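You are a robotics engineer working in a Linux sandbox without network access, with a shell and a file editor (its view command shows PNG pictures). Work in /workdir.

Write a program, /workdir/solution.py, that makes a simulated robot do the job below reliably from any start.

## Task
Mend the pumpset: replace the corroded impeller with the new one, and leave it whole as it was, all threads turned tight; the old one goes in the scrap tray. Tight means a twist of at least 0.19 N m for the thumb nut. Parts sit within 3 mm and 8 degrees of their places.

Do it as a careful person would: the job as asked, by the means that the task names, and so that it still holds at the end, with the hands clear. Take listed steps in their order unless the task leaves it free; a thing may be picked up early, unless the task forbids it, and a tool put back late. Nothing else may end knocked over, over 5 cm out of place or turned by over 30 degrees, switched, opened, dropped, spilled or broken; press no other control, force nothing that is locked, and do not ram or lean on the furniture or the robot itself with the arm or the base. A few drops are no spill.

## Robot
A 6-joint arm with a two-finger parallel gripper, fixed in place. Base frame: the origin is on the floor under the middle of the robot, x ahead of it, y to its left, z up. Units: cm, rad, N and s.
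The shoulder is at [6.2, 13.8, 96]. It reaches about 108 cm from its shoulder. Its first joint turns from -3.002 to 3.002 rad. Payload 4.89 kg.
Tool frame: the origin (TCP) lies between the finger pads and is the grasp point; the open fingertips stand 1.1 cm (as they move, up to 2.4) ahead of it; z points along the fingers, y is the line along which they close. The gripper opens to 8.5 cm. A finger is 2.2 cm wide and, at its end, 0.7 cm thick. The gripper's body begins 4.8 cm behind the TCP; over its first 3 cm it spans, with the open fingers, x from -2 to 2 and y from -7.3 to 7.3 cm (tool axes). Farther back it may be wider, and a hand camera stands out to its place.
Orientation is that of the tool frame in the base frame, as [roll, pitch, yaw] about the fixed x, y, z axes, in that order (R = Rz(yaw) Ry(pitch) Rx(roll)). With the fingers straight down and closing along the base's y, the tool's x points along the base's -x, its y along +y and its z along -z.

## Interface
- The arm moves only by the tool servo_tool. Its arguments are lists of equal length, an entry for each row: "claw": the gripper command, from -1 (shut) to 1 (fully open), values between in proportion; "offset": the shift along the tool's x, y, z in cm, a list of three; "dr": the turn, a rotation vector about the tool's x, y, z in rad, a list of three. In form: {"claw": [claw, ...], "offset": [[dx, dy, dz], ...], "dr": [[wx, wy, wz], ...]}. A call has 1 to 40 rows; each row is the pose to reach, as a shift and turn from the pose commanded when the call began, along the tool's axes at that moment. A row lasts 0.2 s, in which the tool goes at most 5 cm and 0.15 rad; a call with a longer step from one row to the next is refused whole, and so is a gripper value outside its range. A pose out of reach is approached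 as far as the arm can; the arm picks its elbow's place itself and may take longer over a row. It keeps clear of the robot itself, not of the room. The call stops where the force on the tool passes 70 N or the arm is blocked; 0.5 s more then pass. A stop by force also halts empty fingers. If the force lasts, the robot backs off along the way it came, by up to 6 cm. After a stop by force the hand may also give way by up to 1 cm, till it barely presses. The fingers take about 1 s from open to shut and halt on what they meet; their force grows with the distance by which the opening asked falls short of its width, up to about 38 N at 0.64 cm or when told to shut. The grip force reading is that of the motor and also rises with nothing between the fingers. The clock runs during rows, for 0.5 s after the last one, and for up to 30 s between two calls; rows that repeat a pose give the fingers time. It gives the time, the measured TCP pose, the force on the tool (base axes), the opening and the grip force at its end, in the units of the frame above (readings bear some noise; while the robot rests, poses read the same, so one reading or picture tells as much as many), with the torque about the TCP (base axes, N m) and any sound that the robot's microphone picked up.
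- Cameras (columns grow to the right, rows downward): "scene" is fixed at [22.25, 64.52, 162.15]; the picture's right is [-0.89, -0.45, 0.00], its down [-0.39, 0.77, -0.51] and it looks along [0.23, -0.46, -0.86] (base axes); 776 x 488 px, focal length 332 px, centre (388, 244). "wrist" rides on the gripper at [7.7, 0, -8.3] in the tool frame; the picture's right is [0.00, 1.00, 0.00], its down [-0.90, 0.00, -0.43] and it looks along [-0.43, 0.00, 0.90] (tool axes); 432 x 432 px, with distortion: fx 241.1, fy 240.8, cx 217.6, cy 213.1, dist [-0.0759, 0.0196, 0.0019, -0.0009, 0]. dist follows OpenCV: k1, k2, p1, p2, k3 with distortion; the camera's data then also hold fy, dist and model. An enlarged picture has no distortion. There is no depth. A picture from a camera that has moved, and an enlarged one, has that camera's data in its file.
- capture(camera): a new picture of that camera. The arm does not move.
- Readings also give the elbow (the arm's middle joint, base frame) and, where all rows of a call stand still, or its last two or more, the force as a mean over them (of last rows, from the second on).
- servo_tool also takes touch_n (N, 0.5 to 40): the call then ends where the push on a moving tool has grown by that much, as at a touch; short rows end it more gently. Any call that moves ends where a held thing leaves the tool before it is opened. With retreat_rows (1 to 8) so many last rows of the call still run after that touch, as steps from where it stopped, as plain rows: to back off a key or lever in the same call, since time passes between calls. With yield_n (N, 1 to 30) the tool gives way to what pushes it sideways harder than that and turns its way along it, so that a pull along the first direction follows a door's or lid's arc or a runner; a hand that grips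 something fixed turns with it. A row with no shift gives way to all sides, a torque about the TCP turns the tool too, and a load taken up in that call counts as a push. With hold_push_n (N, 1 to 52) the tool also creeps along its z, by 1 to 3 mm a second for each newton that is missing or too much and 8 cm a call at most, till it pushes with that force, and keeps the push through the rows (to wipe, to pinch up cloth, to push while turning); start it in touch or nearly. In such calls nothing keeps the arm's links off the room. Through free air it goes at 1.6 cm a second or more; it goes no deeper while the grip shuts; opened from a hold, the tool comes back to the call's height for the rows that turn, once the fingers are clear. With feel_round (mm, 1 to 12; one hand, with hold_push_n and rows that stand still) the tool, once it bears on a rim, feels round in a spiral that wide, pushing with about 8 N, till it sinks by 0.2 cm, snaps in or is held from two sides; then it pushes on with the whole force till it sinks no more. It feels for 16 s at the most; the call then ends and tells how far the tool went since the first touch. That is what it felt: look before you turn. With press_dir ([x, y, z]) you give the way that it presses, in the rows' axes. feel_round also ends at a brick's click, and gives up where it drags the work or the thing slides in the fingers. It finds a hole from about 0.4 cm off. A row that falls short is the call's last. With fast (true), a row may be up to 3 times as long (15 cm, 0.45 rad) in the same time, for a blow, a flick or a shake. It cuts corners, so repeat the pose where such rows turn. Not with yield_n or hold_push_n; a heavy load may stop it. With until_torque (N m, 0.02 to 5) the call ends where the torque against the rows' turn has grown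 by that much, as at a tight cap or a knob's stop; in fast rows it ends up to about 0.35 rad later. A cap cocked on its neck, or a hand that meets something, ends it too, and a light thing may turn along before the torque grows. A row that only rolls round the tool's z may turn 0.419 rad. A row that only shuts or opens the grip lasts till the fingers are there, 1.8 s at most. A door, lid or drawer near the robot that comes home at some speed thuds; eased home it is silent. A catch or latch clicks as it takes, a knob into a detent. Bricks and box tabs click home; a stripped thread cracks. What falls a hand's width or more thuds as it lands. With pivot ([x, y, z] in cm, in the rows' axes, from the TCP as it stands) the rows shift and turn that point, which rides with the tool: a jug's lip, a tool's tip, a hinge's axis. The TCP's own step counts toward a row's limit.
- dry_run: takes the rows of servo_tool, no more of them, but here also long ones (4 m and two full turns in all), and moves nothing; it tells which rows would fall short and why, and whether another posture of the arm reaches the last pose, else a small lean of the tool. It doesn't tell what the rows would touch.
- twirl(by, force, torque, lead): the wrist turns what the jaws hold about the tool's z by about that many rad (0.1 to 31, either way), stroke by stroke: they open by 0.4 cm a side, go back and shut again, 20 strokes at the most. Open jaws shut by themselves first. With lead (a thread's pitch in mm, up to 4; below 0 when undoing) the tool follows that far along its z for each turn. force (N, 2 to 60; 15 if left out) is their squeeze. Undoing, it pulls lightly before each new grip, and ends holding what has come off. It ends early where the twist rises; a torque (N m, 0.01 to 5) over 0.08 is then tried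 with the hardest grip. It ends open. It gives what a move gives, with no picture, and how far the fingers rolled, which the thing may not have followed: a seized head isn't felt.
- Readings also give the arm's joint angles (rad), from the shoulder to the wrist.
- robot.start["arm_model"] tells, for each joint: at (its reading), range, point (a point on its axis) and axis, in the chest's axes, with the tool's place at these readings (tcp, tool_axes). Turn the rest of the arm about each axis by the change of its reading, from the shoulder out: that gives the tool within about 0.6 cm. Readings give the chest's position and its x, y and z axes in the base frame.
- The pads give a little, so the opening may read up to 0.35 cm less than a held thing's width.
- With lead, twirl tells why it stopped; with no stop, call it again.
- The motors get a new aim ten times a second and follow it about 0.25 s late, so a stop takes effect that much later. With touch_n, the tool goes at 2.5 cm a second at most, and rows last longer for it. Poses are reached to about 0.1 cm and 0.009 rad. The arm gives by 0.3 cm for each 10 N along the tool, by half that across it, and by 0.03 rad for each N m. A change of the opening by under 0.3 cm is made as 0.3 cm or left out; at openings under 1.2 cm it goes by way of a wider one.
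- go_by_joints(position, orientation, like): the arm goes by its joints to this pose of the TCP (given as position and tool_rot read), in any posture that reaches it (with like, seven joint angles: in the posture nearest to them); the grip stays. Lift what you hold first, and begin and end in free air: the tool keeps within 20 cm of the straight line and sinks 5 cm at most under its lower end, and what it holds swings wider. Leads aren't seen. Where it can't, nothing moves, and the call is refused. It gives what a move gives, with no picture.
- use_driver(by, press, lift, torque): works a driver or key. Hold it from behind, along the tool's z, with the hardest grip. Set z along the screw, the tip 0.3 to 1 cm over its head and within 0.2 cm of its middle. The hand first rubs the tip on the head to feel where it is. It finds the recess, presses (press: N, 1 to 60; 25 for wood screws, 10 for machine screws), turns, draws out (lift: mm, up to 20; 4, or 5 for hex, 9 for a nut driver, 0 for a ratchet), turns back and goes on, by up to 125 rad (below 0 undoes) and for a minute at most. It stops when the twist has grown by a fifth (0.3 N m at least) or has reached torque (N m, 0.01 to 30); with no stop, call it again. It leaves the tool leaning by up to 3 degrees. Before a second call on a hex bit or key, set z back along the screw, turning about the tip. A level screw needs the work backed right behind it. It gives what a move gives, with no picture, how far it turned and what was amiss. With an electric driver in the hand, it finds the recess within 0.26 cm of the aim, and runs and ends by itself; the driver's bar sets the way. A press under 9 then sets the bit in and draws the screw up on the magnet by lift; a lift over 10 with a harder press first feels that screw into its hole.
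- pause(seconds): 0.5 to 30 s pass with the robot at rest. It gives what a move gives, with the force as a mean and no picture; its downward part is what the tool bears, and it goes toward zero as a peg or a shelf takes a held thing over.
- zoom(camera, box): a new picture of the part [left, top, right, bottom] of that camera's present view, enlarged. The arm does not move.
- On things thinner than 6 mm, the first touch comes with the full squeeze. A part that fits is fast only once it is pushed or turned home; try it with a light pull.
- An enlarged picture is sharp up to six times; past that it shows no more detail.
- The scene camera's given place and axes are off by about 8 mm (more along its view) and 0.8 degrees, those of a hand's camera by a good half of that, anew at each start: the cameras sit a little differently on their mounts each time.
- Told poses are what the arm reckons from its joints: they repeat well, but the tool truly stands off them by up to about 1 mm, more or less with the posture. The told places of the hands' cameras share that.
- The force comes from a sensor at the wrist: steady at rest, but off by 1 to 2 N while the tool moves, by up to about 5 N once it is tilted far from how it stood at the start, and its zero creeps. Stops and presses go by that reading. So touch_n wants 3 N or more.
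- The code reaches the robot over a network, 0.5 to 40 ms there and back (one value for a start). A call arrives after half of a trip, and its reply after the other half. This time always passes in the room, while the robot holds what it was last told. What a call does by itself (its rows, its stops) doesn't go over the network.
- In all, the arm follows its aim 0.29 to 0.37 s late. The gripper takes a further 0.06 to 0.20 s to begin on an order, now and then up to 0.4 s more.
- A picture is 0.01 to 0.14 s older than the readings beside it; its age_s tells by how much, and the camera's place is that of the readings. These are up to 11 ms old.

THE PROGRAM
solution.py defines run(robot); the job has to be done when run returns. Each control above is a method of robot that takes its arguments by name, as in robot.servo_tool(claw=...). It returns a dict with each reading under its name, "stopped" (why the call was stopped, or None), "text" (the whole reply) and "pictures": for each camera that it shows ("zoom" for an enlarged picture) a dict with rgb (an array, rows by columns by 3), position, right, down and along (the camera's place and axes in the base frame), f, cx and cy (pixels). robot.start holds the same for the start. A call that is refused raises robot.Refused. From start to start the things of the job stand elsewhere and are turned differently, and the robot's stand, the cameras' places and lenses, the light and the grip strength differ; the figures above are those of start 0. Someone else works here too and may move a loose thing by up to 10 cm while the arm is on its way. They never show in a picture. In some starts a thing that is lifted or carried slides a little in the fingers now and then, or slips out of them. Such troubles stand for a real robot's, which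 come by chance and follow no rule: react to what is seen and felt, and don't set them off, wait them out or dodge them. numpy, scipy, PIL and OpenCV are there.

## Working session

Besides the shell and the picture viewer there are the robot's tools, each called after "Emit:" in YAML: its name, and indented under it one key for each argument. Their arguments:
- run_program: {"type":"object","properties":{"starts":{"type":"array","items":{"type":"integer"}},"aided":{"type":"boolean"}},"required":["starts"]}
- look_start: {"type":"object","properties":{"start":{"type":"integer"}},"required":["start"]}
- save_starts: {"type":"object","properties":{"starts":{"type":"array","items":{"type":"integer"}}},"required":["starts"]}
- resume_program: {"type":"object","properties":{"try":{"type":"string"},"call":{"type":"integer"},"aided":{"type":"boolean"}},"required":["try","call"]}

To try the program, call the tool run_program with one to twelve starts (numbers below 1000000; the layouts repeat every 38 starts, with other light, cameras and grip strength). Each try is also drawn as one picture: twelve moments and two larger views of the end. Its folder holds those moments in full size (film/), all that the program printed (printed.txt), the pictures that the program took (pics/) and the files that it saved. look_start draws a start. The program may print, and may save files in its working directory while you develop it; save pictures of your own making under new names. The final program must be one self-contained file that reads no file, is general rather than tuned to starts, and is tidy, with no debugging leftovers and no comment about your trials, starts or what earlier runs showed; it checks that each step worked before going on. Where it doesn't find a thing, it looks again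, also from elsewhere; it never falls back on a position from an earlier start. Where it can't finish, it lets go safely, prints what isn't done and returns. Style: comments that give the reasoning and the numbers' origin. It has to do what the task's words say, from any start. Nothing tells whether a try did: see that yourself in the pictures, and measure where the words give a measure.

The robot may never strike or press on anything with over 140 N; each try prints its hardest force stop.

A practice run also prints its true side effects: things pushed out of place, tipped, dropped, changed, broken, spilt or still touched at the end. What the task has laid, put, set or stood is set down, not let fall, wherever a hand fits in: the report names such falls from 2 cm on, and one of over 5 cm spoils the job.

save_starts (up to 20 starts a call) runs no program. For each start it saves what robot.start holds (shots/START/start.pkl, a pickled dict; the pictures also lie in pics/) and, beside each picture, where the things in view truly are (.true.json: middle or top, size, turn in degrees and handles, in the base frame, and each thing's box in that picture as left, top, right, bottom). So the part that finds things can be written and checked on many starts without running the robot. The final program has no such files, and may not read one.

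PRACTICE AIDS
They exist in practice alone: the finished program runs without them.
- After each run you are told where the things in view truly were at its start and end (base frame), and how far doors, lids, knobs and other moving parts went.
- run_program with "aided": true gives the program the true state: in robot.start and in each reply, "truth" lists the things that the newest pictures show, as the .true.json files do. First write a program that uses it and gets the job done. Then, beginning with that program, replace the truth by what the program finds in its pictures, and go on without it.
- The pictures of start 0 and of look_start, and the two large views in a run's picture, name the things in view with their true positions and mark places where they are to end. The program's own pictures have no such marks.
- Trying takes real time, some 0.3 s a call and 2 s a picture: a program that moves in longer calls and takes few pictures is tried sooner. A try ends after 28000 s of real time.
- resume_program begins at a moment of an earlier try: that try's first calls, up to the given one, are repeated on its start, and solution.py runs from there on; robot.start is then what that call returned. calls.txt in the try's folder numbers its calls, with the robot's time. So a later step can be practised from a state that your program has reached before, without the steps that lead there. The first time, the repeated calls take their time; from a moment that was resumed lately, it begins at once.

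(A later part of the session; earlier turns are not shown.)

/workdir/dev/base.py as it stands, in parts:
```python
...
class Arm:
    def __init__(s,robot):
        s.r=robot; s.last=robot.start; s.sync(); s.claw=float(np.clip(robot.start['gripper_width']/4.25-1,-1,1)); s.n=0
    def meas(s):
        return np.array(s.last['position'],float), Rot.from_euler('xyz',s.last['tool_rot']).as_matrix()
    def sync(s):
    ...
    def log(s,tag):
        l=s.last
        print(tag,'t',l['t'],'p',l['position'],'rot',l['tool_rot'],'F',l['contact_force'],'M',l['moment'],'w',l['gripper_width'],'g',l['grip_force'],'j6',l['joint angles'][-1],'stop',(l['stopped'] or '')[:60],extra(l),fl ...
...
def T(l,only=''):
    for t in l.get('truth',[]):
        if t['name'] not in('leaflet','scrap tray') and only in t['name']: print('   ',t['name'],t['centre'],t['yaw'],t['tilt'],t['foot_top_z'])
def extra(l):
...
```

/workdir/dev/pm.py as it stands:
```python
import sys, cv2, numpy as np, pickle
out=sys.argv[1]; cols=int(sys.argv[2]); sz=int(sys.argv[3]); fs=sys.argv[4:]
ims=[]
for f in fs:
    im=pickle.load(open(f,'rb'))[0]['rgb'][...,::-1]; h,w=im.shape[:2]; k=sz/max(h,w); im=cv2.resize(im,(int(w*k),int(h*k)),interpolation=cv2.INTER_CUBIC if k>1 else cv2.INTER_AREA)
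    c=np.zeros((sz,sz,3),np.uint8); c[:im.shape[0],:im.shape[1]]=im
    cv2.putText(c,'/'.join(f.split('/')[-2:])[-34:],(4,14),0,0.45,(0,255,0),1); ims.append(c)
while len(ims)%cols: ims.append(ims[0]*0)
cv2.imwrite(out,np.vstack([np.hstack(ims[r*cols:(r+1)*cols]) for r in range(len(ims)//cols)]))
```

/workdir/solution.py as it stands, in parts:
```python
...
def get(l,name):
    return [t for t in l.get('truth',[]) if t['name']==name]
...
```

```bash
cd /workdir && for s in 3 8; do echo == $s; cat runs/011_start$s/log.txt | grep -v '^pull' | cut -c1-200; done
```

```text
== 3
start 68.8 w 2.4 (array([-0.03,  0.12,  2.14]), 1, [52.2, 59.3, 92.7])  []
carry 69.8 w 2.4 (array([-0.07,  0.08,  2.11]), 0, [52.2, 59.4, 95.9])  []
carry 71.5 w 2.4 (array([-0.05,  0.11,  2.11]), 0, [45.6, 48.3, 95.9])  []
carry 73.3 w 2.4 (array([-0.1 ,  0.05,  2.18]), 0, [45.7, 48.3, 78.3])  []
set 76.4 w 2.4 (array([-0.08,  0.05,  2.15]), 0, [45.7, 48.3, 75.2]) stopped in row 13: the force on the tool changed b []
start 148.6 w 2.53 (array([0.02, 0.14, 2.13]), 0, [60.0, 61.4, 92.7])  []
carry 149.7 w 2.53 (array([0.02, 0.1 , 2.14]), 0, [59.9, 61.3, 95.9])  []
carry 151.7 w 2.53 (array([0.01, 0.01, 2.13]), 0, [40.9, 53.2, 95.9])  []
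carry 153.3 w 0.0 (array([0.19, 0.12, 5.34]), 0, [40.7, 53.3, 75.2]) stopped in row 6: the held thing left the tool; th []
LOST
    new impeller [66.0, 48.8, 75.2] -123.0 0 [74.0, 76.4]
    pump cover [55.5, 62.6, 91.4] -45.0 0 [90.2, 92.6]
    thumb nut [45.7, 48.3, 75.2] 156.0 0 [74.0, 76.4]
    thumb nut [40.7, 53.3, 75.2] 102.0 0 [74.0, 76.4]
    thumb nut [54.3, 67.1, 92.1] -45.0 0 [90.9, 93.3]
start 221.7 w 2.49 (array([0.12, 0.12, 2.14]), 0, [54.2, 67.1, 92.7])  []
carry 222.7 w 2.49 (array([0.07, 0.16, 2.07]), 0, [54.1, 67.2, 95.9])  []
carry 224.8 w 2.4 (array([-0.01,  0.12,  2.  ]), 0, [36.1, 58.6, 96.0])  []
carry 226.6 w 2.4 (array([-0.04,  0.01,  2.04]), 0, [36.2, 58.5, 78.4])  []
set 229.8 w 2.4 (array([-0.04,  0.07,  2.02]), 0, [36.2, 58.6, 75.2]) stopped in row 13: the force on the tool changed b []
start 239.7 w 3.28 (array([0.03, 0.09, 2.16]), 0, [55.4, 62.6, 91.4])  ['mean force: [0.81, -1.3, 0.3]']
carry 240.9 w 3.28 (array([-0.02,  0.12,  2.24]), 0, [55.3, 62.7, 95.8])  []
carry 243.4 w 3.28 (array([-0.07,  0.01,  2.19]), 0, [29.4, 49.6, 95.8])  []
carry 245.2 w 3.28 (array([-0.07,  0.07,  2.38]), 0, [29.4, 49.7, 78.1])  []
set 248.2 w 3.28 (array([-0.05,  0.1 ,  2.34]), 0, [29.4, 49.7, 75.2]) stopped in row 12: the force on the tool changed b []
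start 270.8 w 2.2 (array([-0.07,  0.16,  2.35]), 0, [55.4, 62.8, 93.6])  []
carry 271.9 w 2.2 (array([-0.09,  0.11,  2.31]), 0, [55.4, 62.7, 95.8])  []
carry 274.1 w 2.2 (array([-0.04,  0.1 ,  2.32]), 0, [36.6, 82.1, 95.7])  []
carry 275.9 w 2.2 (array([-0.01,  0.13,  2.38]), 1, [36.6, 82.1, 78.2])  []
set 278.7 w 2.2 (array([0.04, 0.12, 2.35]), 0, [36.6, 82.1, 75.6]) stopped in row 11: the force on the tool changed b []
    new impeller [66.0, 48.8, 75.2] -123.0 0 [74.0, 76.4]
    pump cover [29.4, 49.7, 75.2] -41.0 0 [74.0, 76.3]
    thumb nut [45.7, 48.3, 75.2] 156.0 0 [74.0, 76.4]
    thumb nut [40.7, 53.3, 75.2] 102.0 0 [74.0, 76.4]
    thumb nut [36.2, 58.6, 75.2] 110.0 0 [74.0, 76.4]
    corroded impeller [36.6, 82.1, 75.6] -45.0 0 [74.4, 76.8]
== 8
start 66.7 w 2.48 (array([ 0.02, -0.03,  2.15]), 0, [48.6, 55.7, 92.7])  []
carry 67.9 w 2.48 (array([ 0.03, -0.04,  2.2 ]), 0, [48.6, 55.7, 95.9])  []
carry 69.6 w 2.48 (array([-0.01, -0.05,  2.11]), 0, [42.1, 44.6, 95.9])  []
carry 71.5 w 2.48 (array([-0.02,  0.04,  2.15]), 0, [42.1, 44.6, 78.4])  []
set 74.7 w 2.48 (array([ 0.01, -0.  ,  2.18]), 0, [42.1, 44.6, 75.2]) stopped in row 13: the force on the tool changed b []
start 145.6 w 2.48 (array([-0.07, -0.01,  2.11]), 0, [56.5, 57.9, 92.7])  []
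carry 146.7 w 2.48 (array([-0.08, -0.11,  2.04]), 0, [56.6, 57.9, 95.9])  []
carry 148.8 w 2.48 (array([-0.07, -0.08,  2.06]), 0, [37.5, 49.9, 95.9])  []
carry 150.8 w 2.48 (array([-0.15, -0.04,  2.07]), 0, [37.5, 49.9, 78.4])  []
set 154.0 w 2.48 (array([-0.05, -0.02,  2.09]), 0, [37.4, 49.8, 75.2]) stopped in row 13: the force on the tool changed b []
start 225.6 w 2.52 (array([-0.12, -0.07,  2.08]), 1, [50.8, 63.6, 92.7])  []
carry 226.8 w 2.52 (array([-0.13, -0.1 ,  2.12]), 0, [51.0, 63.7, 95.9])  []
carry 228.9 w 2.52 (array([-0.17,  0.  ,  2.1 ]), 0, [32.8, 55.2, 95.9])  []
carry 230.8 w 2.52 (array([-0.12, -0.02,  2.07]), 0, [32.8, 55.1, 78.4])  []
set 234.0 w 2.52 (array([-0.16, -0.06,  2.11]), 0, [32.9, 55.1, 75.2]) stopped in row 13: the force on the tool changed b []
start 244.2 w 3.28 (array([0.02, 0.  , 2.04]), 0, [52.0, 59.0, 91.4])  ['mean force: [-0.56, 0.33, 0.38]']
carry 245.5 w 3.28 (array([ 0.04, -0.05,  2.06]), 0, [52.0, 59.0, 95.9])  []
carry 248.0 w 3.28 (array([0.07, 0.01, 2.04]), 0, [25.9, 46.1, 96.0])  []
carry 249.9 w 3.28 (array([ 0.06, -0.08,  2.04]), 0, [25.9, 46.0, 78.5])  []
set 253.2 w 3.28 (array([-0.  , -0.01,  2.04]), 0, [25.9, 46.1, 75.2]) stopped in row 13: the force on the tool changed b []
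start 276.6 w 2.2 (array([-0.03, -0.04,  2.23]), 0, [52.1, 59.0, 93.5])  []
carry 277.7 w 2.2 (array([-0.01, -0.04,  2.26]), 0, [52.1, 59.0, 95.7])  []
carry 280.2 w 2.2 (array([-0.01,  0.  ,  2.18]), 0, [33.2, 78.5, 95.8])  []
carry 282.1 w 2.2 (array([-0.07, -0.05,  2.18]), 0, [33.2, 78.5, 78.3])  []
set 285.1 w 2.2 (array([ 0.  , -0.05,  2.22]), 0, [33.2, 78.5, 75.6]) stopped in row 12: the force on the tool changed b []
    new impeller [57.0, 42.9, 75.2] 176.0 0 [74.0, 76.4]
    pump cover [25.9, 46.1, 75.2] -45.0 0 [74.0, 76.3]
    thumb nut [42.1, 44.6, 75.2] 115.0 0 [74.0, 76.4]
    thumb nut [37.4, 49.8, 75.2] 117.0 0 [74.0, 76.4]
    thumb nut [32.8, 55.1, 75.2] 119.0 0 [74.0, 76.4]
    corroded impeller [33.2, 78.5, 75.6] -45.0 0 [74.4, 76.8]
```

```bash
mkdir -p /workdir/dev && cd /workdir && cat > dev/data.py <<'EOF'
import pickle, glob, os, numpy as np
def load(path):
    d=pickle.load(open(path,'rb')); return d
def runs():
    return sorted(glob.glob('/workdir/runs/010_start*')+glob.glob('/workdir/runs/012_start*'),key=lambda s:int(s.split('start')[-1]))
def truth0(n):
    import json
    return json.load(open(f'/workdir/shots/{n}/pics/000_scene.true.json'))['things']
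def named(tr,name):
    return [t for t in tr if t['name']==name]
EOF
cat > dev/col.py <<'EOF'
import sys; sys.path.insert(0,'/workdir/dev')
from data import *
import cv2
def proj(pic,P):
    R=np.array([pic['right'],pic['down'],pic['along']]); q=(np.array(P,float)-pic['position'])@R.T
    x=q[...,:2]/q[...,2:]
    if 'dist' in pic:
        r2=(x**2).sum(-1,keepdims=True); x=x*(1+pic['dist'][0]*r2+pic['dist'][1]*r2*r2)
    return x*pic['f']+[pic['cx'],pic['cy']]
def col(pic,P,rad=2):
    u=proj(pic,P).round().astype(int); im=pic['rgb']
    if not(rad<=u[0]<im.shape[1]-rad and rad<=u[1]<im.shape[0]-rad): return np.array([0,0,0])
    return np.median(im[u[1]-rad:u[1]+rad+1,u[0]-rad:u[0]+rad+1].reshape(-1,3),0).astype(int)
for r in runs():
    n=int(r.split('start')[-1]); tr=truth0(n)
    P=np.array(named(tr,'pump cover')[0]['centre']); I=np.array(named(tr,'new impeller')[0]['centre']); T=np.array(named(tr,'scrap tray')[0]['top']); N=np.array(named(tr,'thumb nut')[0]['centre'])
    L=load(r+'/ovL.pkl')[0]; Rr=load(r+'/ovR.pkl')[0]; H=load(r+'/hi.pkl')[0]
    print(n,'wood',np.median(L['rgb'][80:200].reshape(-1,3),0).astype(int),'blue',col(H,P+[2.5,0,-.5]),'nut',col(H,N+[.7,0,1.2]),'red',col(L,T),'brass',col(L,I+[1.8,0,-.4],1),col(Rr,I+[1.8,0,-.4],1))
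EOF
python3 dev/col.py; python3 dev/pm.py dev/m.jpg 6 300 $(for r in $(ls -d runs/010_start* runs/012_start* | sort -t t -k3 -n); do echo $r/ovR.pkl; done)
```

```text
0 wood [120  92  61] blue [ 24  52 100] nut [39 38 39] red [114  32  23] brass [199 191 117] [195 156  44]
1 wood [151 109  66] blue [27 50 87] nut [37 33 30] red [138  35  22] brass [23 25 37] [117  75  16]
2 wood [155 124  86] blue [ 25  60 112] nut [40 42 44] red [140  46  35] brass [255 255 219] [255 244 168]
3 wood [177 142  98] blue [ 34  72 127] nut [41 42 40] red [158  51  37] brass [64 37  0] [174 128  32]
4 wood [152 115  72] blue [ 28  60 105] nut [46 43 41] red [147  45  31] brass [255 240 145] [255 224  84]
5 wood [139 105  65] blue [22 44 82] nut [38 35 34] red [130  37  25] brass [152 112  23] [91 57  9]
6 wood [156 125  87] blue [ 33  77 137] nut [40 42 44] red [148  48  37] brass [ 56  92 140] [109  75  15]
7 wood [170 137  93] blue [ 32  69 124] nut [51 51 52] red [154  51  38] brass [239 202  72] [240 200  59]
8 wood [152 118  78] blue [ 32  66 117] nut [45 45 45] red [142  43  31] brass [164 126  33] [149 106  21]
9 wood [171 149 116] blue [ 36  85 148] nut [64 72 78] red [161  70  59] brass [162 137  84] [146 118  42]
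10 wood [138 110  79] blue [ 23  52 106] nut [39 41 46] red [131  41  35] brass [133 101  27] [135 100  24]
11 wood [132 103  71] blue [ 25  55 100] nut [39 37 38] red [123  36  24] brass [202 204 151] [214 207 113]
12 wood [167 138  93] blue [ 42  98 163] nut [4 5 5] red [160  57  42] brass [118  87  12] [96 68 17]
13 wood [193 152 107] blue [ 44  94 157] nut [56 55 56] red [180  64  49] brass [255 255 255] [171 121  27]
14 wood [178 147 106] blue [ 26  62 114] nut [43 44 47] red [153  55  45] brass [160 130  35] [248 205  66]
15 wood [199 155 105] blue [ 38  72 120] nut [58 54 52] red [190  63  44] brass [124 115  89] [154 104  21]
16 wood [181 133  86] blue [24 47 88] nut [40 36 35] red [177  53  37] brass [255 255 205] [213 157  40]
18 wood [179 140  93] blue [ 34  67 116] nut [52 50 48] red [169  53  37] brass [183 143  56] [163 118  26]
19 wood [168 136  98] blue [ 41  89 152] nut [57 57 59] red [157  55  43] brass [ 38  85 146] [110  77  24]
20 wood [166 119  75] blue [ 49  91 145] nut [47 43 41] red [161  49  35] brass [ 59  86 123] [91 52  0]
22 wood [155 126  84] blue [ 41  94 156] nut [49 49 49] red [147  46  32] brass [22 50 92] [144 104  30]
24 wood [175 136  87] blue [ 33  69 109] nut [43 41 38] red [160  55  39] brass [135  98  25] [141  96  19]
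25 wood [183 149 106] blue [ 37  86 147] nut [57 57 57] red [175  69  52] brass [83 70 38] [207 192 125]
29 wood [144 108  65] blue [ 45  86 130] nut [52 49 44] red [140  43  29] brass [ 69  90 119] [133  92  22]
```

View /workdir/dev/m.jpg

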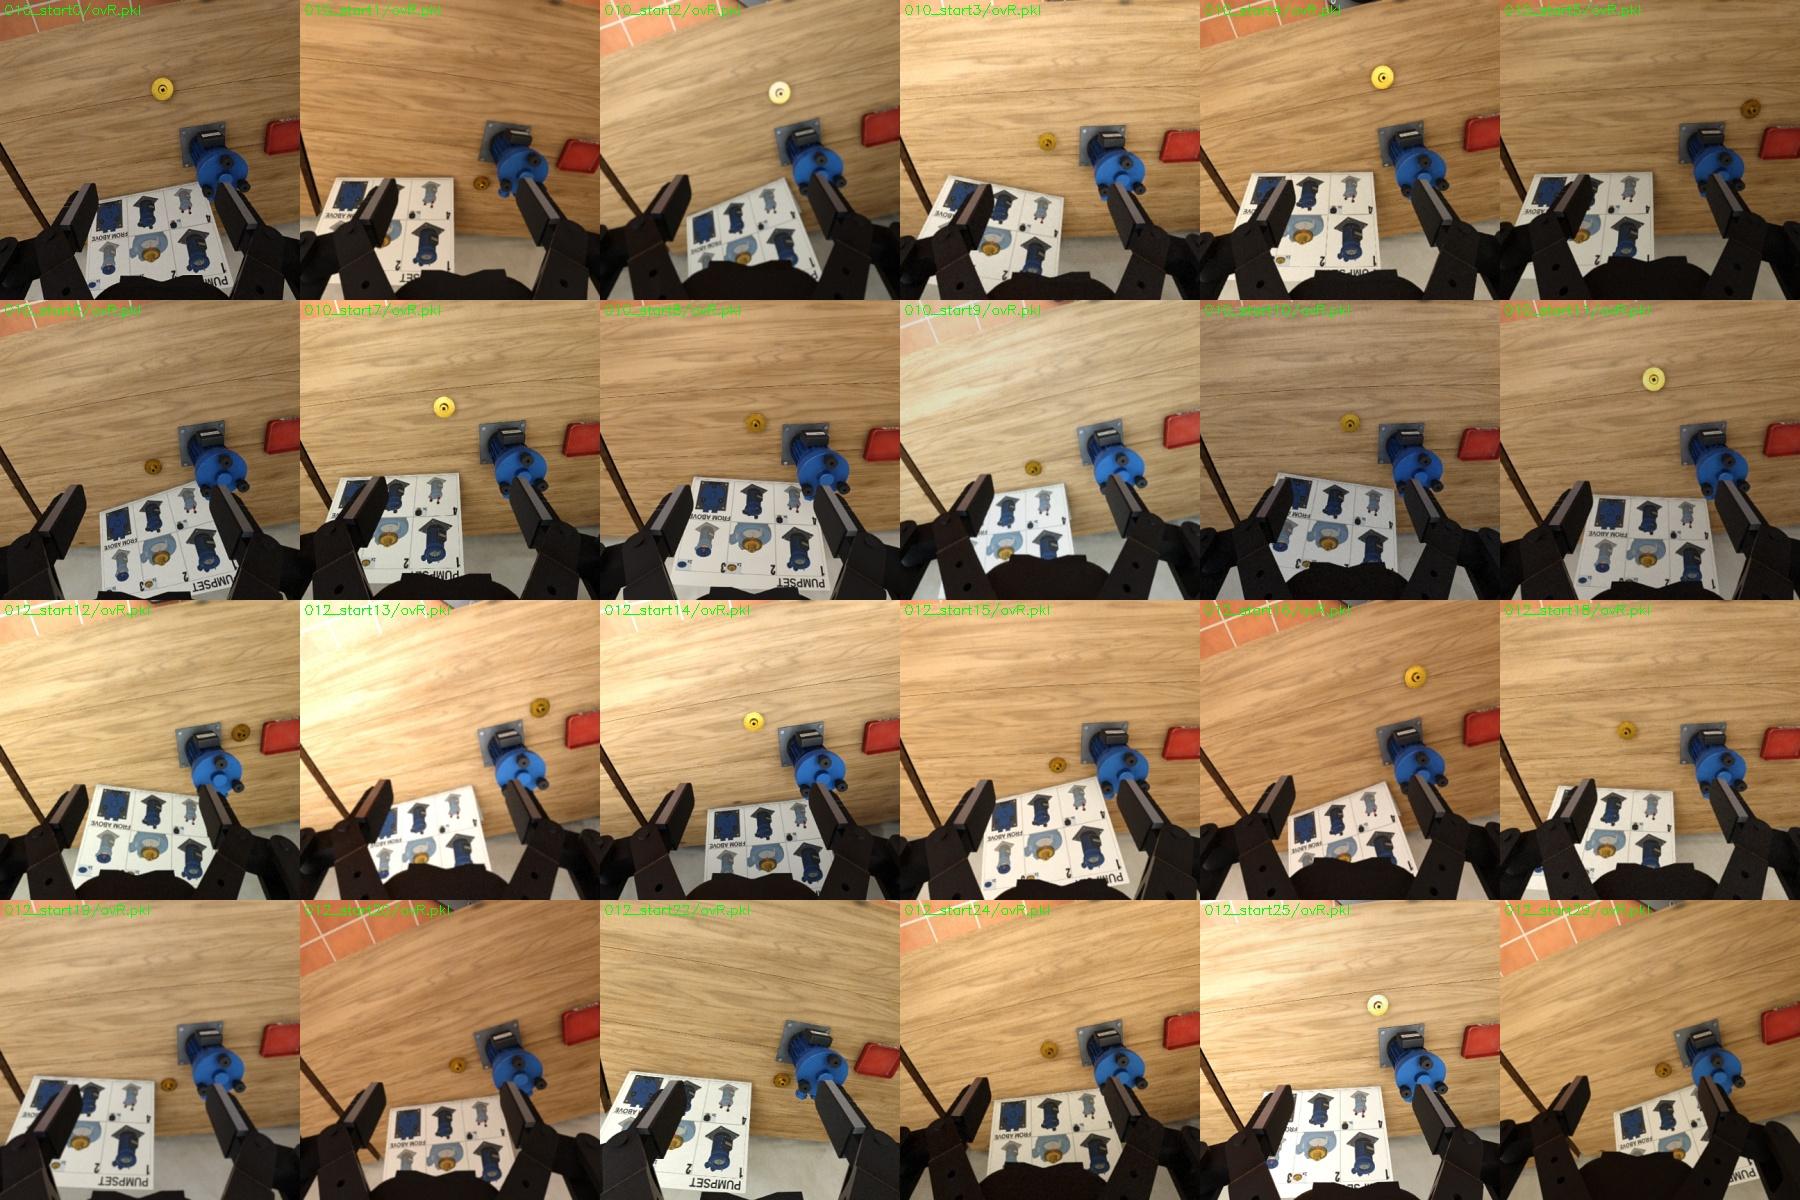

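```bash
cd /workdir && python3 dev/pm.py dev/m.jpg 6 320 $(ls runs/010_start*/impB.pkl runs/010_start*/held.pkl runs/011_start{1,3}/{open,oheld}.pkl)
```

```text
(no output)
```

View /workdir/dev/m.jpg

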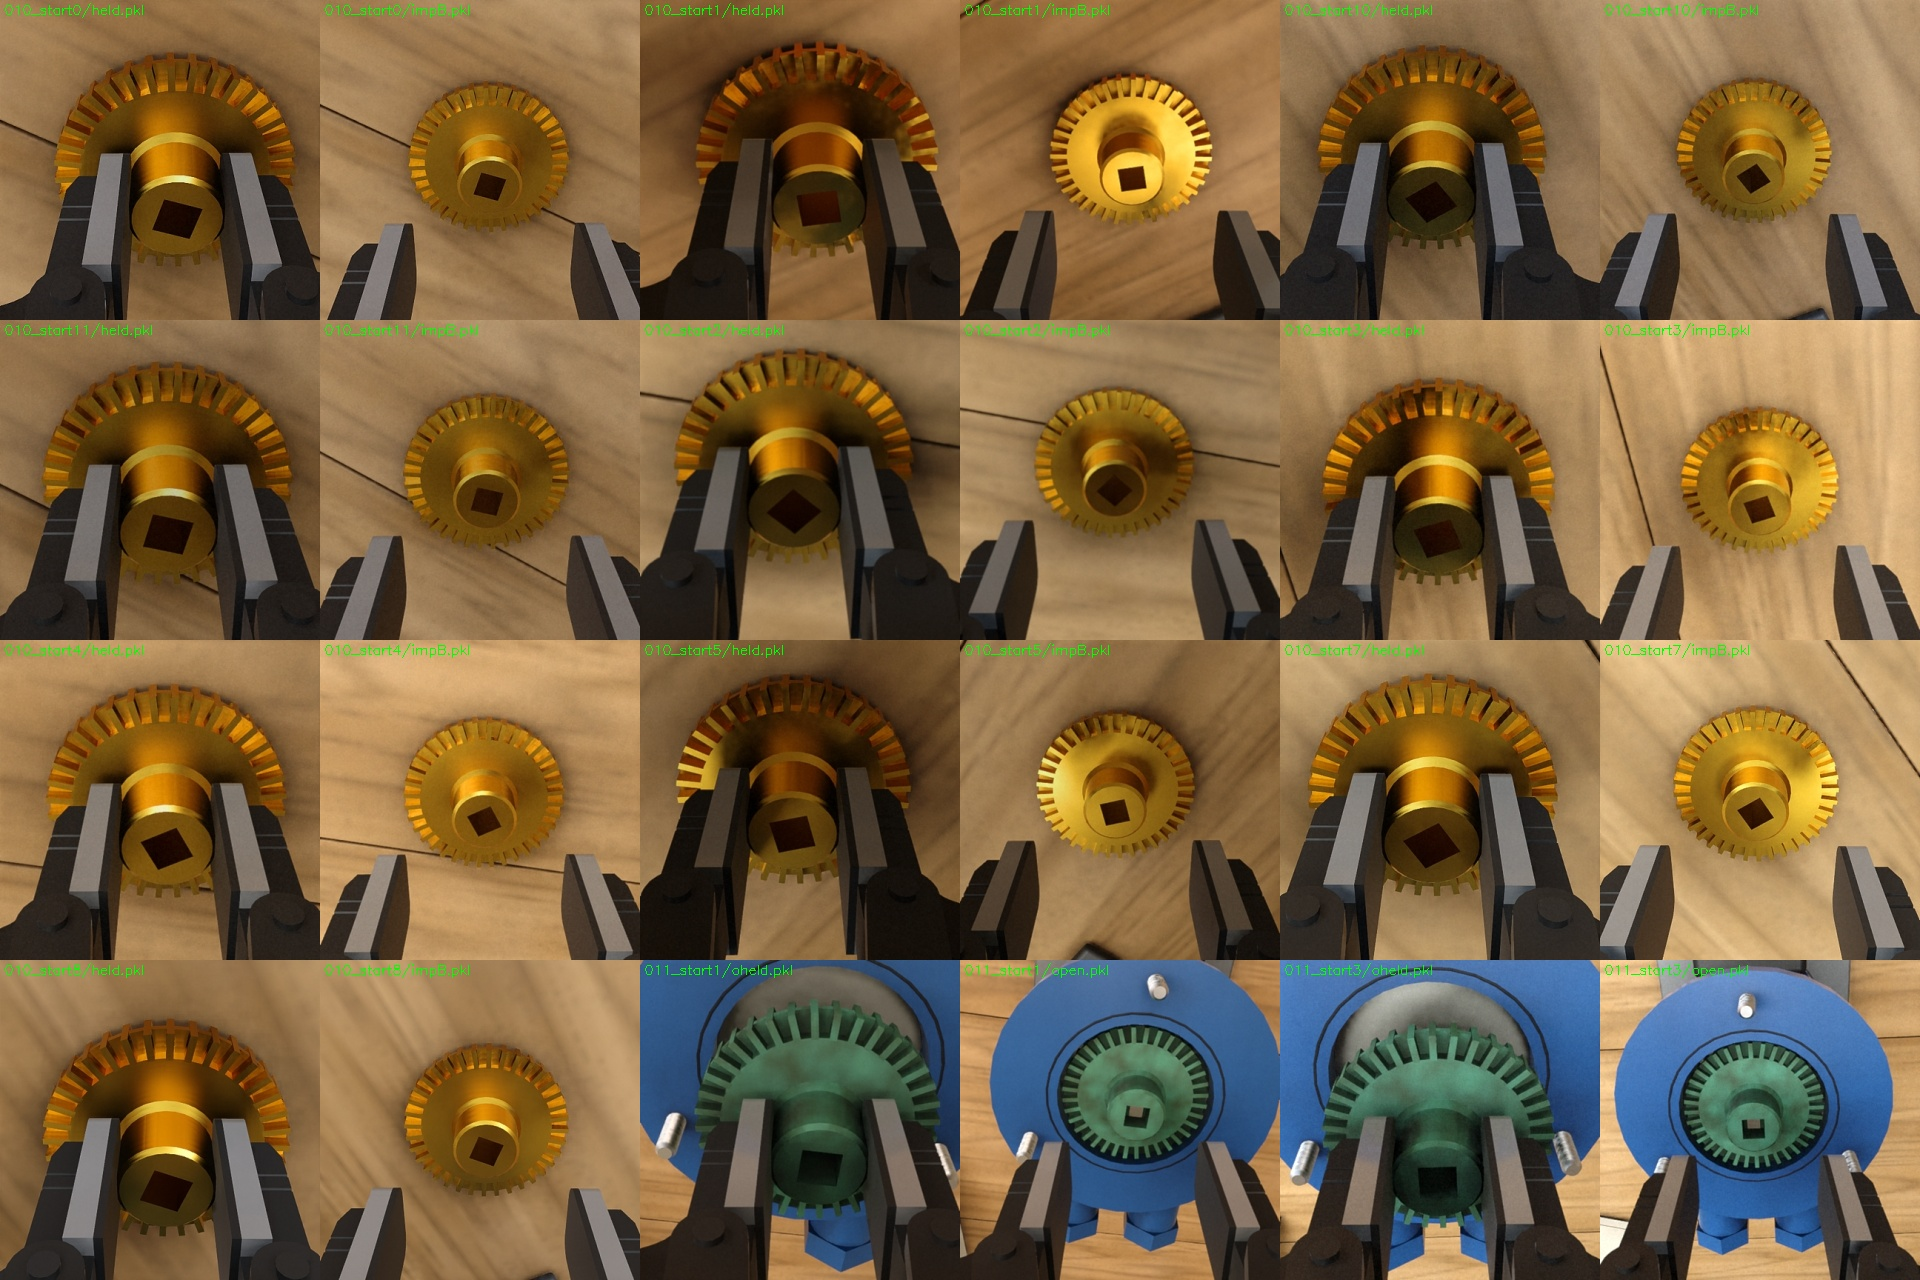

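```bash
cd /workdir && cat > dev/vis.py <<'EOF'
import cv2
import numpy as np
from scipy import ndimage
from scipy.spatial.transform import Rotation

UP = np.array([0.0, 0.0, 1.0])


def turn(rotvec):
    return Rotation.from_rotvec(rotvec).as_matrix()


def unit(v):
    return v / np.linalg.norm(v, axis=-1, keepdims=True)


def wrap(angle, period=2 * np.pi):
    return (angle + period / 2) % period - period / 2


def circle(radius, z=0.0, count=24):
    a = (np.arange(count) + 0.5) * 2 * np.pi / count
    return np.c_[radius * np.cos(a), radius * np.sin(a), np.full(count, z)]


def grid(half, step):
    line = np.arange(-round(half / step), round(half / step) + 1) * step
    x, y = np.meshgrid(line, line)
    return np.c_[x.ravel(), y.ravel(), np.zeros(x.size)]


def ramp(value, low, high):
    return np.clip((value - low) / (high - low), 0, 1)


class Pose:
    def __init__(self, p, R=np.eye(3)):
        self.p, self.R = np.array(p, float), np.array(R, float)

    def __matmul__(self, other):
        return Pose(self(other.p), self.R @ other.R)

    def __call__(self, points):
        return points @ self.R.T + self.p

    def inv(self):
        return Pose(-self.R.T @ self.p, self.R.T)

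    def moved(self, shift=(0, 0, 0), rotvec=(0, 0, 0)):
        return Pose(self.p + shift, turn(rotvec) @ self.R)

    def at(self, z):
        return Pose([self.p[0], self.p[1], z], self.R)

    @property
    def yaw(self):
        return np.arctan2(self.R[1, 0], self.R[0, 0])

    @property
    def lean(self):
        return np.arccos(min(1.0, abs(self.R[2, 2])))


def upright(p, yaw=0.0):
    return Pose(p, turn(UP * yaw))


def tip_length(opening):
    return 2.4 - 1.3 * (opening / 8.5) ** 2


class View:
    def __init__(self, picture, tool=None, opening=8.5, mount=np.zeros(6)):
        self.told = Pose(picture["position"], np.c_[picture["right"], picture["down"], picture["along"]])
        self.focal = np.array([picture["f"], picture.get("fy", picture["f"])])
        self.centre = np.array([picture["cx"], picture["cy"]])
        self.dist = np.array(picture.get("dist", np.zeros(5)))
        self.mount = mount
        self.rgb = picture["rgb"].astype(np.float32)
        self.log = np.log(cv2.GaussianBlur(self.rgb, (0, 0), 0.8) + 12)
        self.seen = np.ones(self.rgb.shape[:2], np.uint8)
        self.seen[:2] = self.seen[-2:] = self.seen[:, :2] = self.seen[:, -2:] = 0
        if tool is not None:
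            self.hide_hand(tool, opening)

    def hide_hand(self, tool, opening):
        y, tip = opening / 2 - 0.05, tip_length(opening) + 0.1
        pad = [(x, y + dy, z) for x in (-1.2, 1.2) for dy in (0, 0.95) for z in (tip, tip - 4)]
        link = [(x, y + dy, z) for x in (-1.9, 1.9) for dy, z in ((0.5, tip - 2.2), (1.6, tip - 2.2), (0.2, -6), (5.5, -6))]
        palm = [(x, dy, -5.0) for x in (-4, 2.0) for dy in (-6, 6)]
        for corners in (pad, link, palm):
            for side in (1, -1):
                px = self.project(tool(np.array(corners) * [1, side, 1]))
                cv2.fillConvexPoly(self.seen, cv2.convexHull(px.round().astype(np.int32)), 0)

    def camera(self, mount=None):
        mount = self.mount if mount is None else mount
        return self.told @ Pose(mount[:3], turn(mount[3:]))

    def project(self, points, mount=None):
        q = self.camera(mount).inv()(points)
        xy = q[..., :2] / np.maximum(q[..., 2:], 0.5)
        if self.dist.any():
            k1, k2, p1, p2, k3 = self.dist
            x, y = xy[..., 0], xy[..., 1]
            r2 = np.minimum(x * x + y * y, 2.5)
            k = 1 + r2 * (k1 + r2 * (k2 + r2 * k3))
            xy = np.stack([x * k + 2 * p1 * x * y + p2 * (r2 + 2 * x * x),
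                           y * k + 2 * p2 * x * y + p1 * (r2 + 2 * y * y)], -1)
        return xy * self.focal + self.centre

    def scale(self, point):
        return self.focal[0] / self.camera().inv()(point)[2]

    def read(self, image, px):
        col = np.clip(px[..., 0] + 0.5, 0, image.shape[1] - 1).astype(int)
        row = np.clip(px[..., 1] + 0.5, 0, image.shape[0] - 1).astype(int)
        return image[row, col]


ALWAYS, NEAR, FAR = 0, 1, -1


def ring(radius, z, count, side=ALWAYS, at=(0, 0)):
    out = circle(1, 0, count)
    return np.c_[out * radius + [at[0], at[1], z], out, np.full(count, side)]


def square(width, z, count=10):
    along = np.linspace(-0.4, 0.4, count) * width
    return np.array([[*(out * width / 2 + np.cross(UP, out) * s + UP * z), *out, ALWAYS]
                     for out in circle(1, 0, 4) @ turn(UP * np.pi / 4) for s in along])


class Shape:
    def __init__(self, edges, solids):
        self.edges, self.solids = np.vstack(edges), np.array(solids, float)

    def plus(self, other, shift):
        x, y, z = shift
        return Shape([self.edges, other.edges + [x, y, z, 0, 0, 0, 0]],
                     np.vstack([self.solids, other.solids + [x, y, 0, z, z]]))

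    def outline(self, view, pose):
        eye = pose.inv()(view.camera().p)
        points, out, side = self.edges[:, :3], self.edges[:, 3:6], self.edges[:, 6]
        sight = eye - points
        keep = side * np.sum(sight * out, 1) >= 0
        for x, y, radius, foot, top in self.solids:
            low, high = np.sort(np.clip((np.array([[foot], [top]]) - points[:, 2]) / sight[:, 2], 0, 1), 0)
            axis = [x, y] - points[:, :2]
            nearest = np.clip(np.sum(axis * sight[:, :2], 1) / (np.sum(sight[:, :2] ** 2, 1) + 1e-9), low, high)
            miss = np.linalg.norm(axis - nearest[:, None] * sight[:, :2], axis=1)
            keep &= (high - low < 1e-3) | (miss > radius - 0.05)
        points, out = points[keep], out[keep]
        px = view.project(pose(points))
        along = unit(view.project(pose(points + 0.01 * np.cross(UP, out))) - px)
        return points, px, along[:, ::-1] * [1, -1]


def find_edges(view, px, normal, reach):
    steps = np.arange(-np.ceil(2 * reach) - 2, np.ceil(2 * reach) + 3) / 2
    line = px[:, None] + steps[:, None] * normal[:, None]
    along = normal[:, None, ::-1] * [1, -1]
    profile = sum(cv2.remap(view.log, *np.moveaxis(line + s * along, 2, 0).astype(np.float32), cv2.INTER_LINEAR)
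                  for s in (-1.5, 0, 1.5)) / 3
    slope = np.linalg.norm(profile[:, 2:] - profile[:, :-2], axis=2)
    left, mid, right = slope[:, :-2], slope[:, 1:-1], slope[:, 2:]
    steps = steps[2:-2]
    merit = np.sqrt(mid) * (mid >= left) * (mid > right) * np.exp(-(steps / reach) ** 2)
    best = (np.arange(len(px)), merit.argmax(1))
    fine = (left[best] - right[best]) / np.minimum(left[best] - 2 * mid[best] + right[best], -1e-6) / 4
    seen = view.read(view.seen, line).all(1)
    return steps[best[1]] + np.clip(fine, -0.25, 0.25), mid[best] * (merit[best] > 0), seen


def fit(shape, pose, views, spread, mount_spread=(0,) * 6, reaches=(0.3, 0.2, 0.12, 0.08, 0.06), debug=None):
    sigma = np.r_[spread, mount_spread].astype(float)
    free = np.flatnonzero(sigma)
    start, x = views[0].mount.copy(), np.zeros(12)
    for reach in reaches:
        now = pose.moved(x[:3], x[3:6])
        rows, misses, weights = [], [], []
        for view in views:
            points, px, normal = shape.outline(view, now)
            scale = view.scale(now.p)
            miss, strength, seen = find_edges(view, px, normal, max(2.0, reach * scale))
            slopes = []
            for i in free:
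                y = x + 1e-4 * (np.arange(12) == i)
                moved = view.project(pose.moved(y[:3], y[3:6])(points), start + y[6:])
                slopes.append(np.sum((moved - px) * normal, 1) / 1e-4)
            rows.append(np.transpose(slopes)[seen] / scale)
            misses.append(miss[seen] / scale)
            weights.append(ramp(strength[seen], 0.015, 0.06))
            if debug is not None and reach == reaches[-1]:
                debug.append((view, px[seen], normal[seen], miss[seen], strength[seen], points[seen]))
        J, miss, weight = np.vstack(rows), np.concatenate(misses), np.concatenate(weights)
        if len(miss) < 12:
            return now, 0.0
        step = np.zeros(len(free))
        for _ in range(6):
            w = weight / (1 + ((miss - J @ step) / (reach / 2.5)) ** 2) / 0.1 ** 2
            step = np.linalg.solve(J.T * w @ J + np.diag(sigma[free] ** -2), J.T @ (w * miss) - x[free] / sigma[free] ** 2)
        x[free] += step
        for view in views:
            view.mount[:] = start + x[6:]
    return pose.moved(x[:3], x[3:6]), float(np.mean(weight * (np.abs(miss - J @ step) < 0.045)))

NUT = Shape([ring(1.285, 2.4, 36), ring(1.285, 1.1, 36, NEAR), ring(0.335, 2.4, 16)], [(0, 0, 1.285, 1.1, 2.4)])
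STUDS = circle(4.7, 0, 3) @ turn(UP * np.pi / 3)
PLATE = Shape([ring(5.78, 0.65, 96, FAR), ring(1.55, 2.35, 24), ring(1.66, 0.7, 24, NEAR)], [(0, 0, 5.78, 0, 0.65), (0, 0, 1.66, 0.7, 2.3)])
PUMP = PLATE
for s in STUDS:
    PUMP = PUMP.plus(NUT, s + UP * 0.7)
EOF
cat > dev/dbg.py <<'EOF'
import sys; sys.path.insert(0,'/workdir/dev')
from data import *
from vis import *
np.set_printoptions(precision=3,suppress=True,linewidth=200)
def toolpose(l): return Pose(l['position'],Rotation.from_euler('xyz',l['tool_rot']).as_matrix())
def mkview(path,mount):
    d=load(path); v=View(d[0],toolpose(d[1]),d[1]['gripper_width'],mount); v.name='/'.join(path.split('/')[-2:]); v.truth=d[2] if len(d)>2 else None; v.tool=toolpose(d[1]); return v
def draw(view,shape=None,pose=None,k=1.5,dbg=None,text=''):
    im=view.rgb[...,::-1].copy(); im=255*(im/255)**0.7
    im[view.seen==0]=im[view.seen==0]*0.7+[50,0,50]
    im=cv2.resize(im.clip(0,255).astype(np.uint8),None,fx=k,fy=k,interpolation=cv2.INTER_CUBIC)
    P=lambda u:tuple(((u+0.5)*k*4-2).round().astype(int).tolist())
    if shape is not None:
        for u in shape.outline(view,pose)[1]: cv2.circle(im,P(u),4,(0,255,0),-1,cv2.LINE_AA,2)
    cv2.putText(im,getattr(view,'name','')[-30:]+' '+text,(4,14),0,0.45,(0,255,255),1)
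    return im
def sheet(ims,cols,out='/workdir/dev/m.jpg'):
    ims=list(ims)
    while len(ims)%cols: ims.append(ims[0]*0)
    cv2.imwrite(out,np.vstack([np.hstack(ims[r*cols:(r+1)*cols]) for r in range(len(ims)//cols)]),[1,92])
def tpose(t):
    return upright([t['centre'][0],t['centre'][1],t['foot_top_z'][0]],np.radians(t['yaw']))
EOF
cat > dev/t1.py <<'EOF'
from dbg import *
ims=[]
for r in runs()[:2]:
    n=int(r.split('start')[-1]); tr=truth0(n); P=tpose(named(tr,'pump cover')[0]).moved(rotvec=[0,0,-np.pi/2])
    m=np.zeros(6); vs=[mkview(f,m) for f in sorted(glob.glob(r+'/cal*.pkl'))+[r+'/hi.pkl']]
    p,q=fit(PUMP,P,vs,[.5,.5,.01,0,0,.1],[.5,.5,.5,.01,.01,.01],reaches=(1,.8,.6,.4,.3,.2,.12,.08,.06))
    print(n,p.p-P.p,np.degrees(p.yaw),m,q)
    ims+=[draw(v,PUMP,p) for v in (vs[0],vs[1],vs[-1])]
sheet(ims,3)
EOF
cd dev && python3 t1.py
```

```text
0 [ 0.034  0.033 -0.   ] -134.9218960378162 [-0.364 -0.257 -0.125  0.004 -0.002  0.004] 0.7841659784317017
1 [-0.081 -0.018 -0.   ] 179.93352848384515 [-0.41   0.067 -0.038  0.001 -0.     0.001] 0.7069895267486572
```

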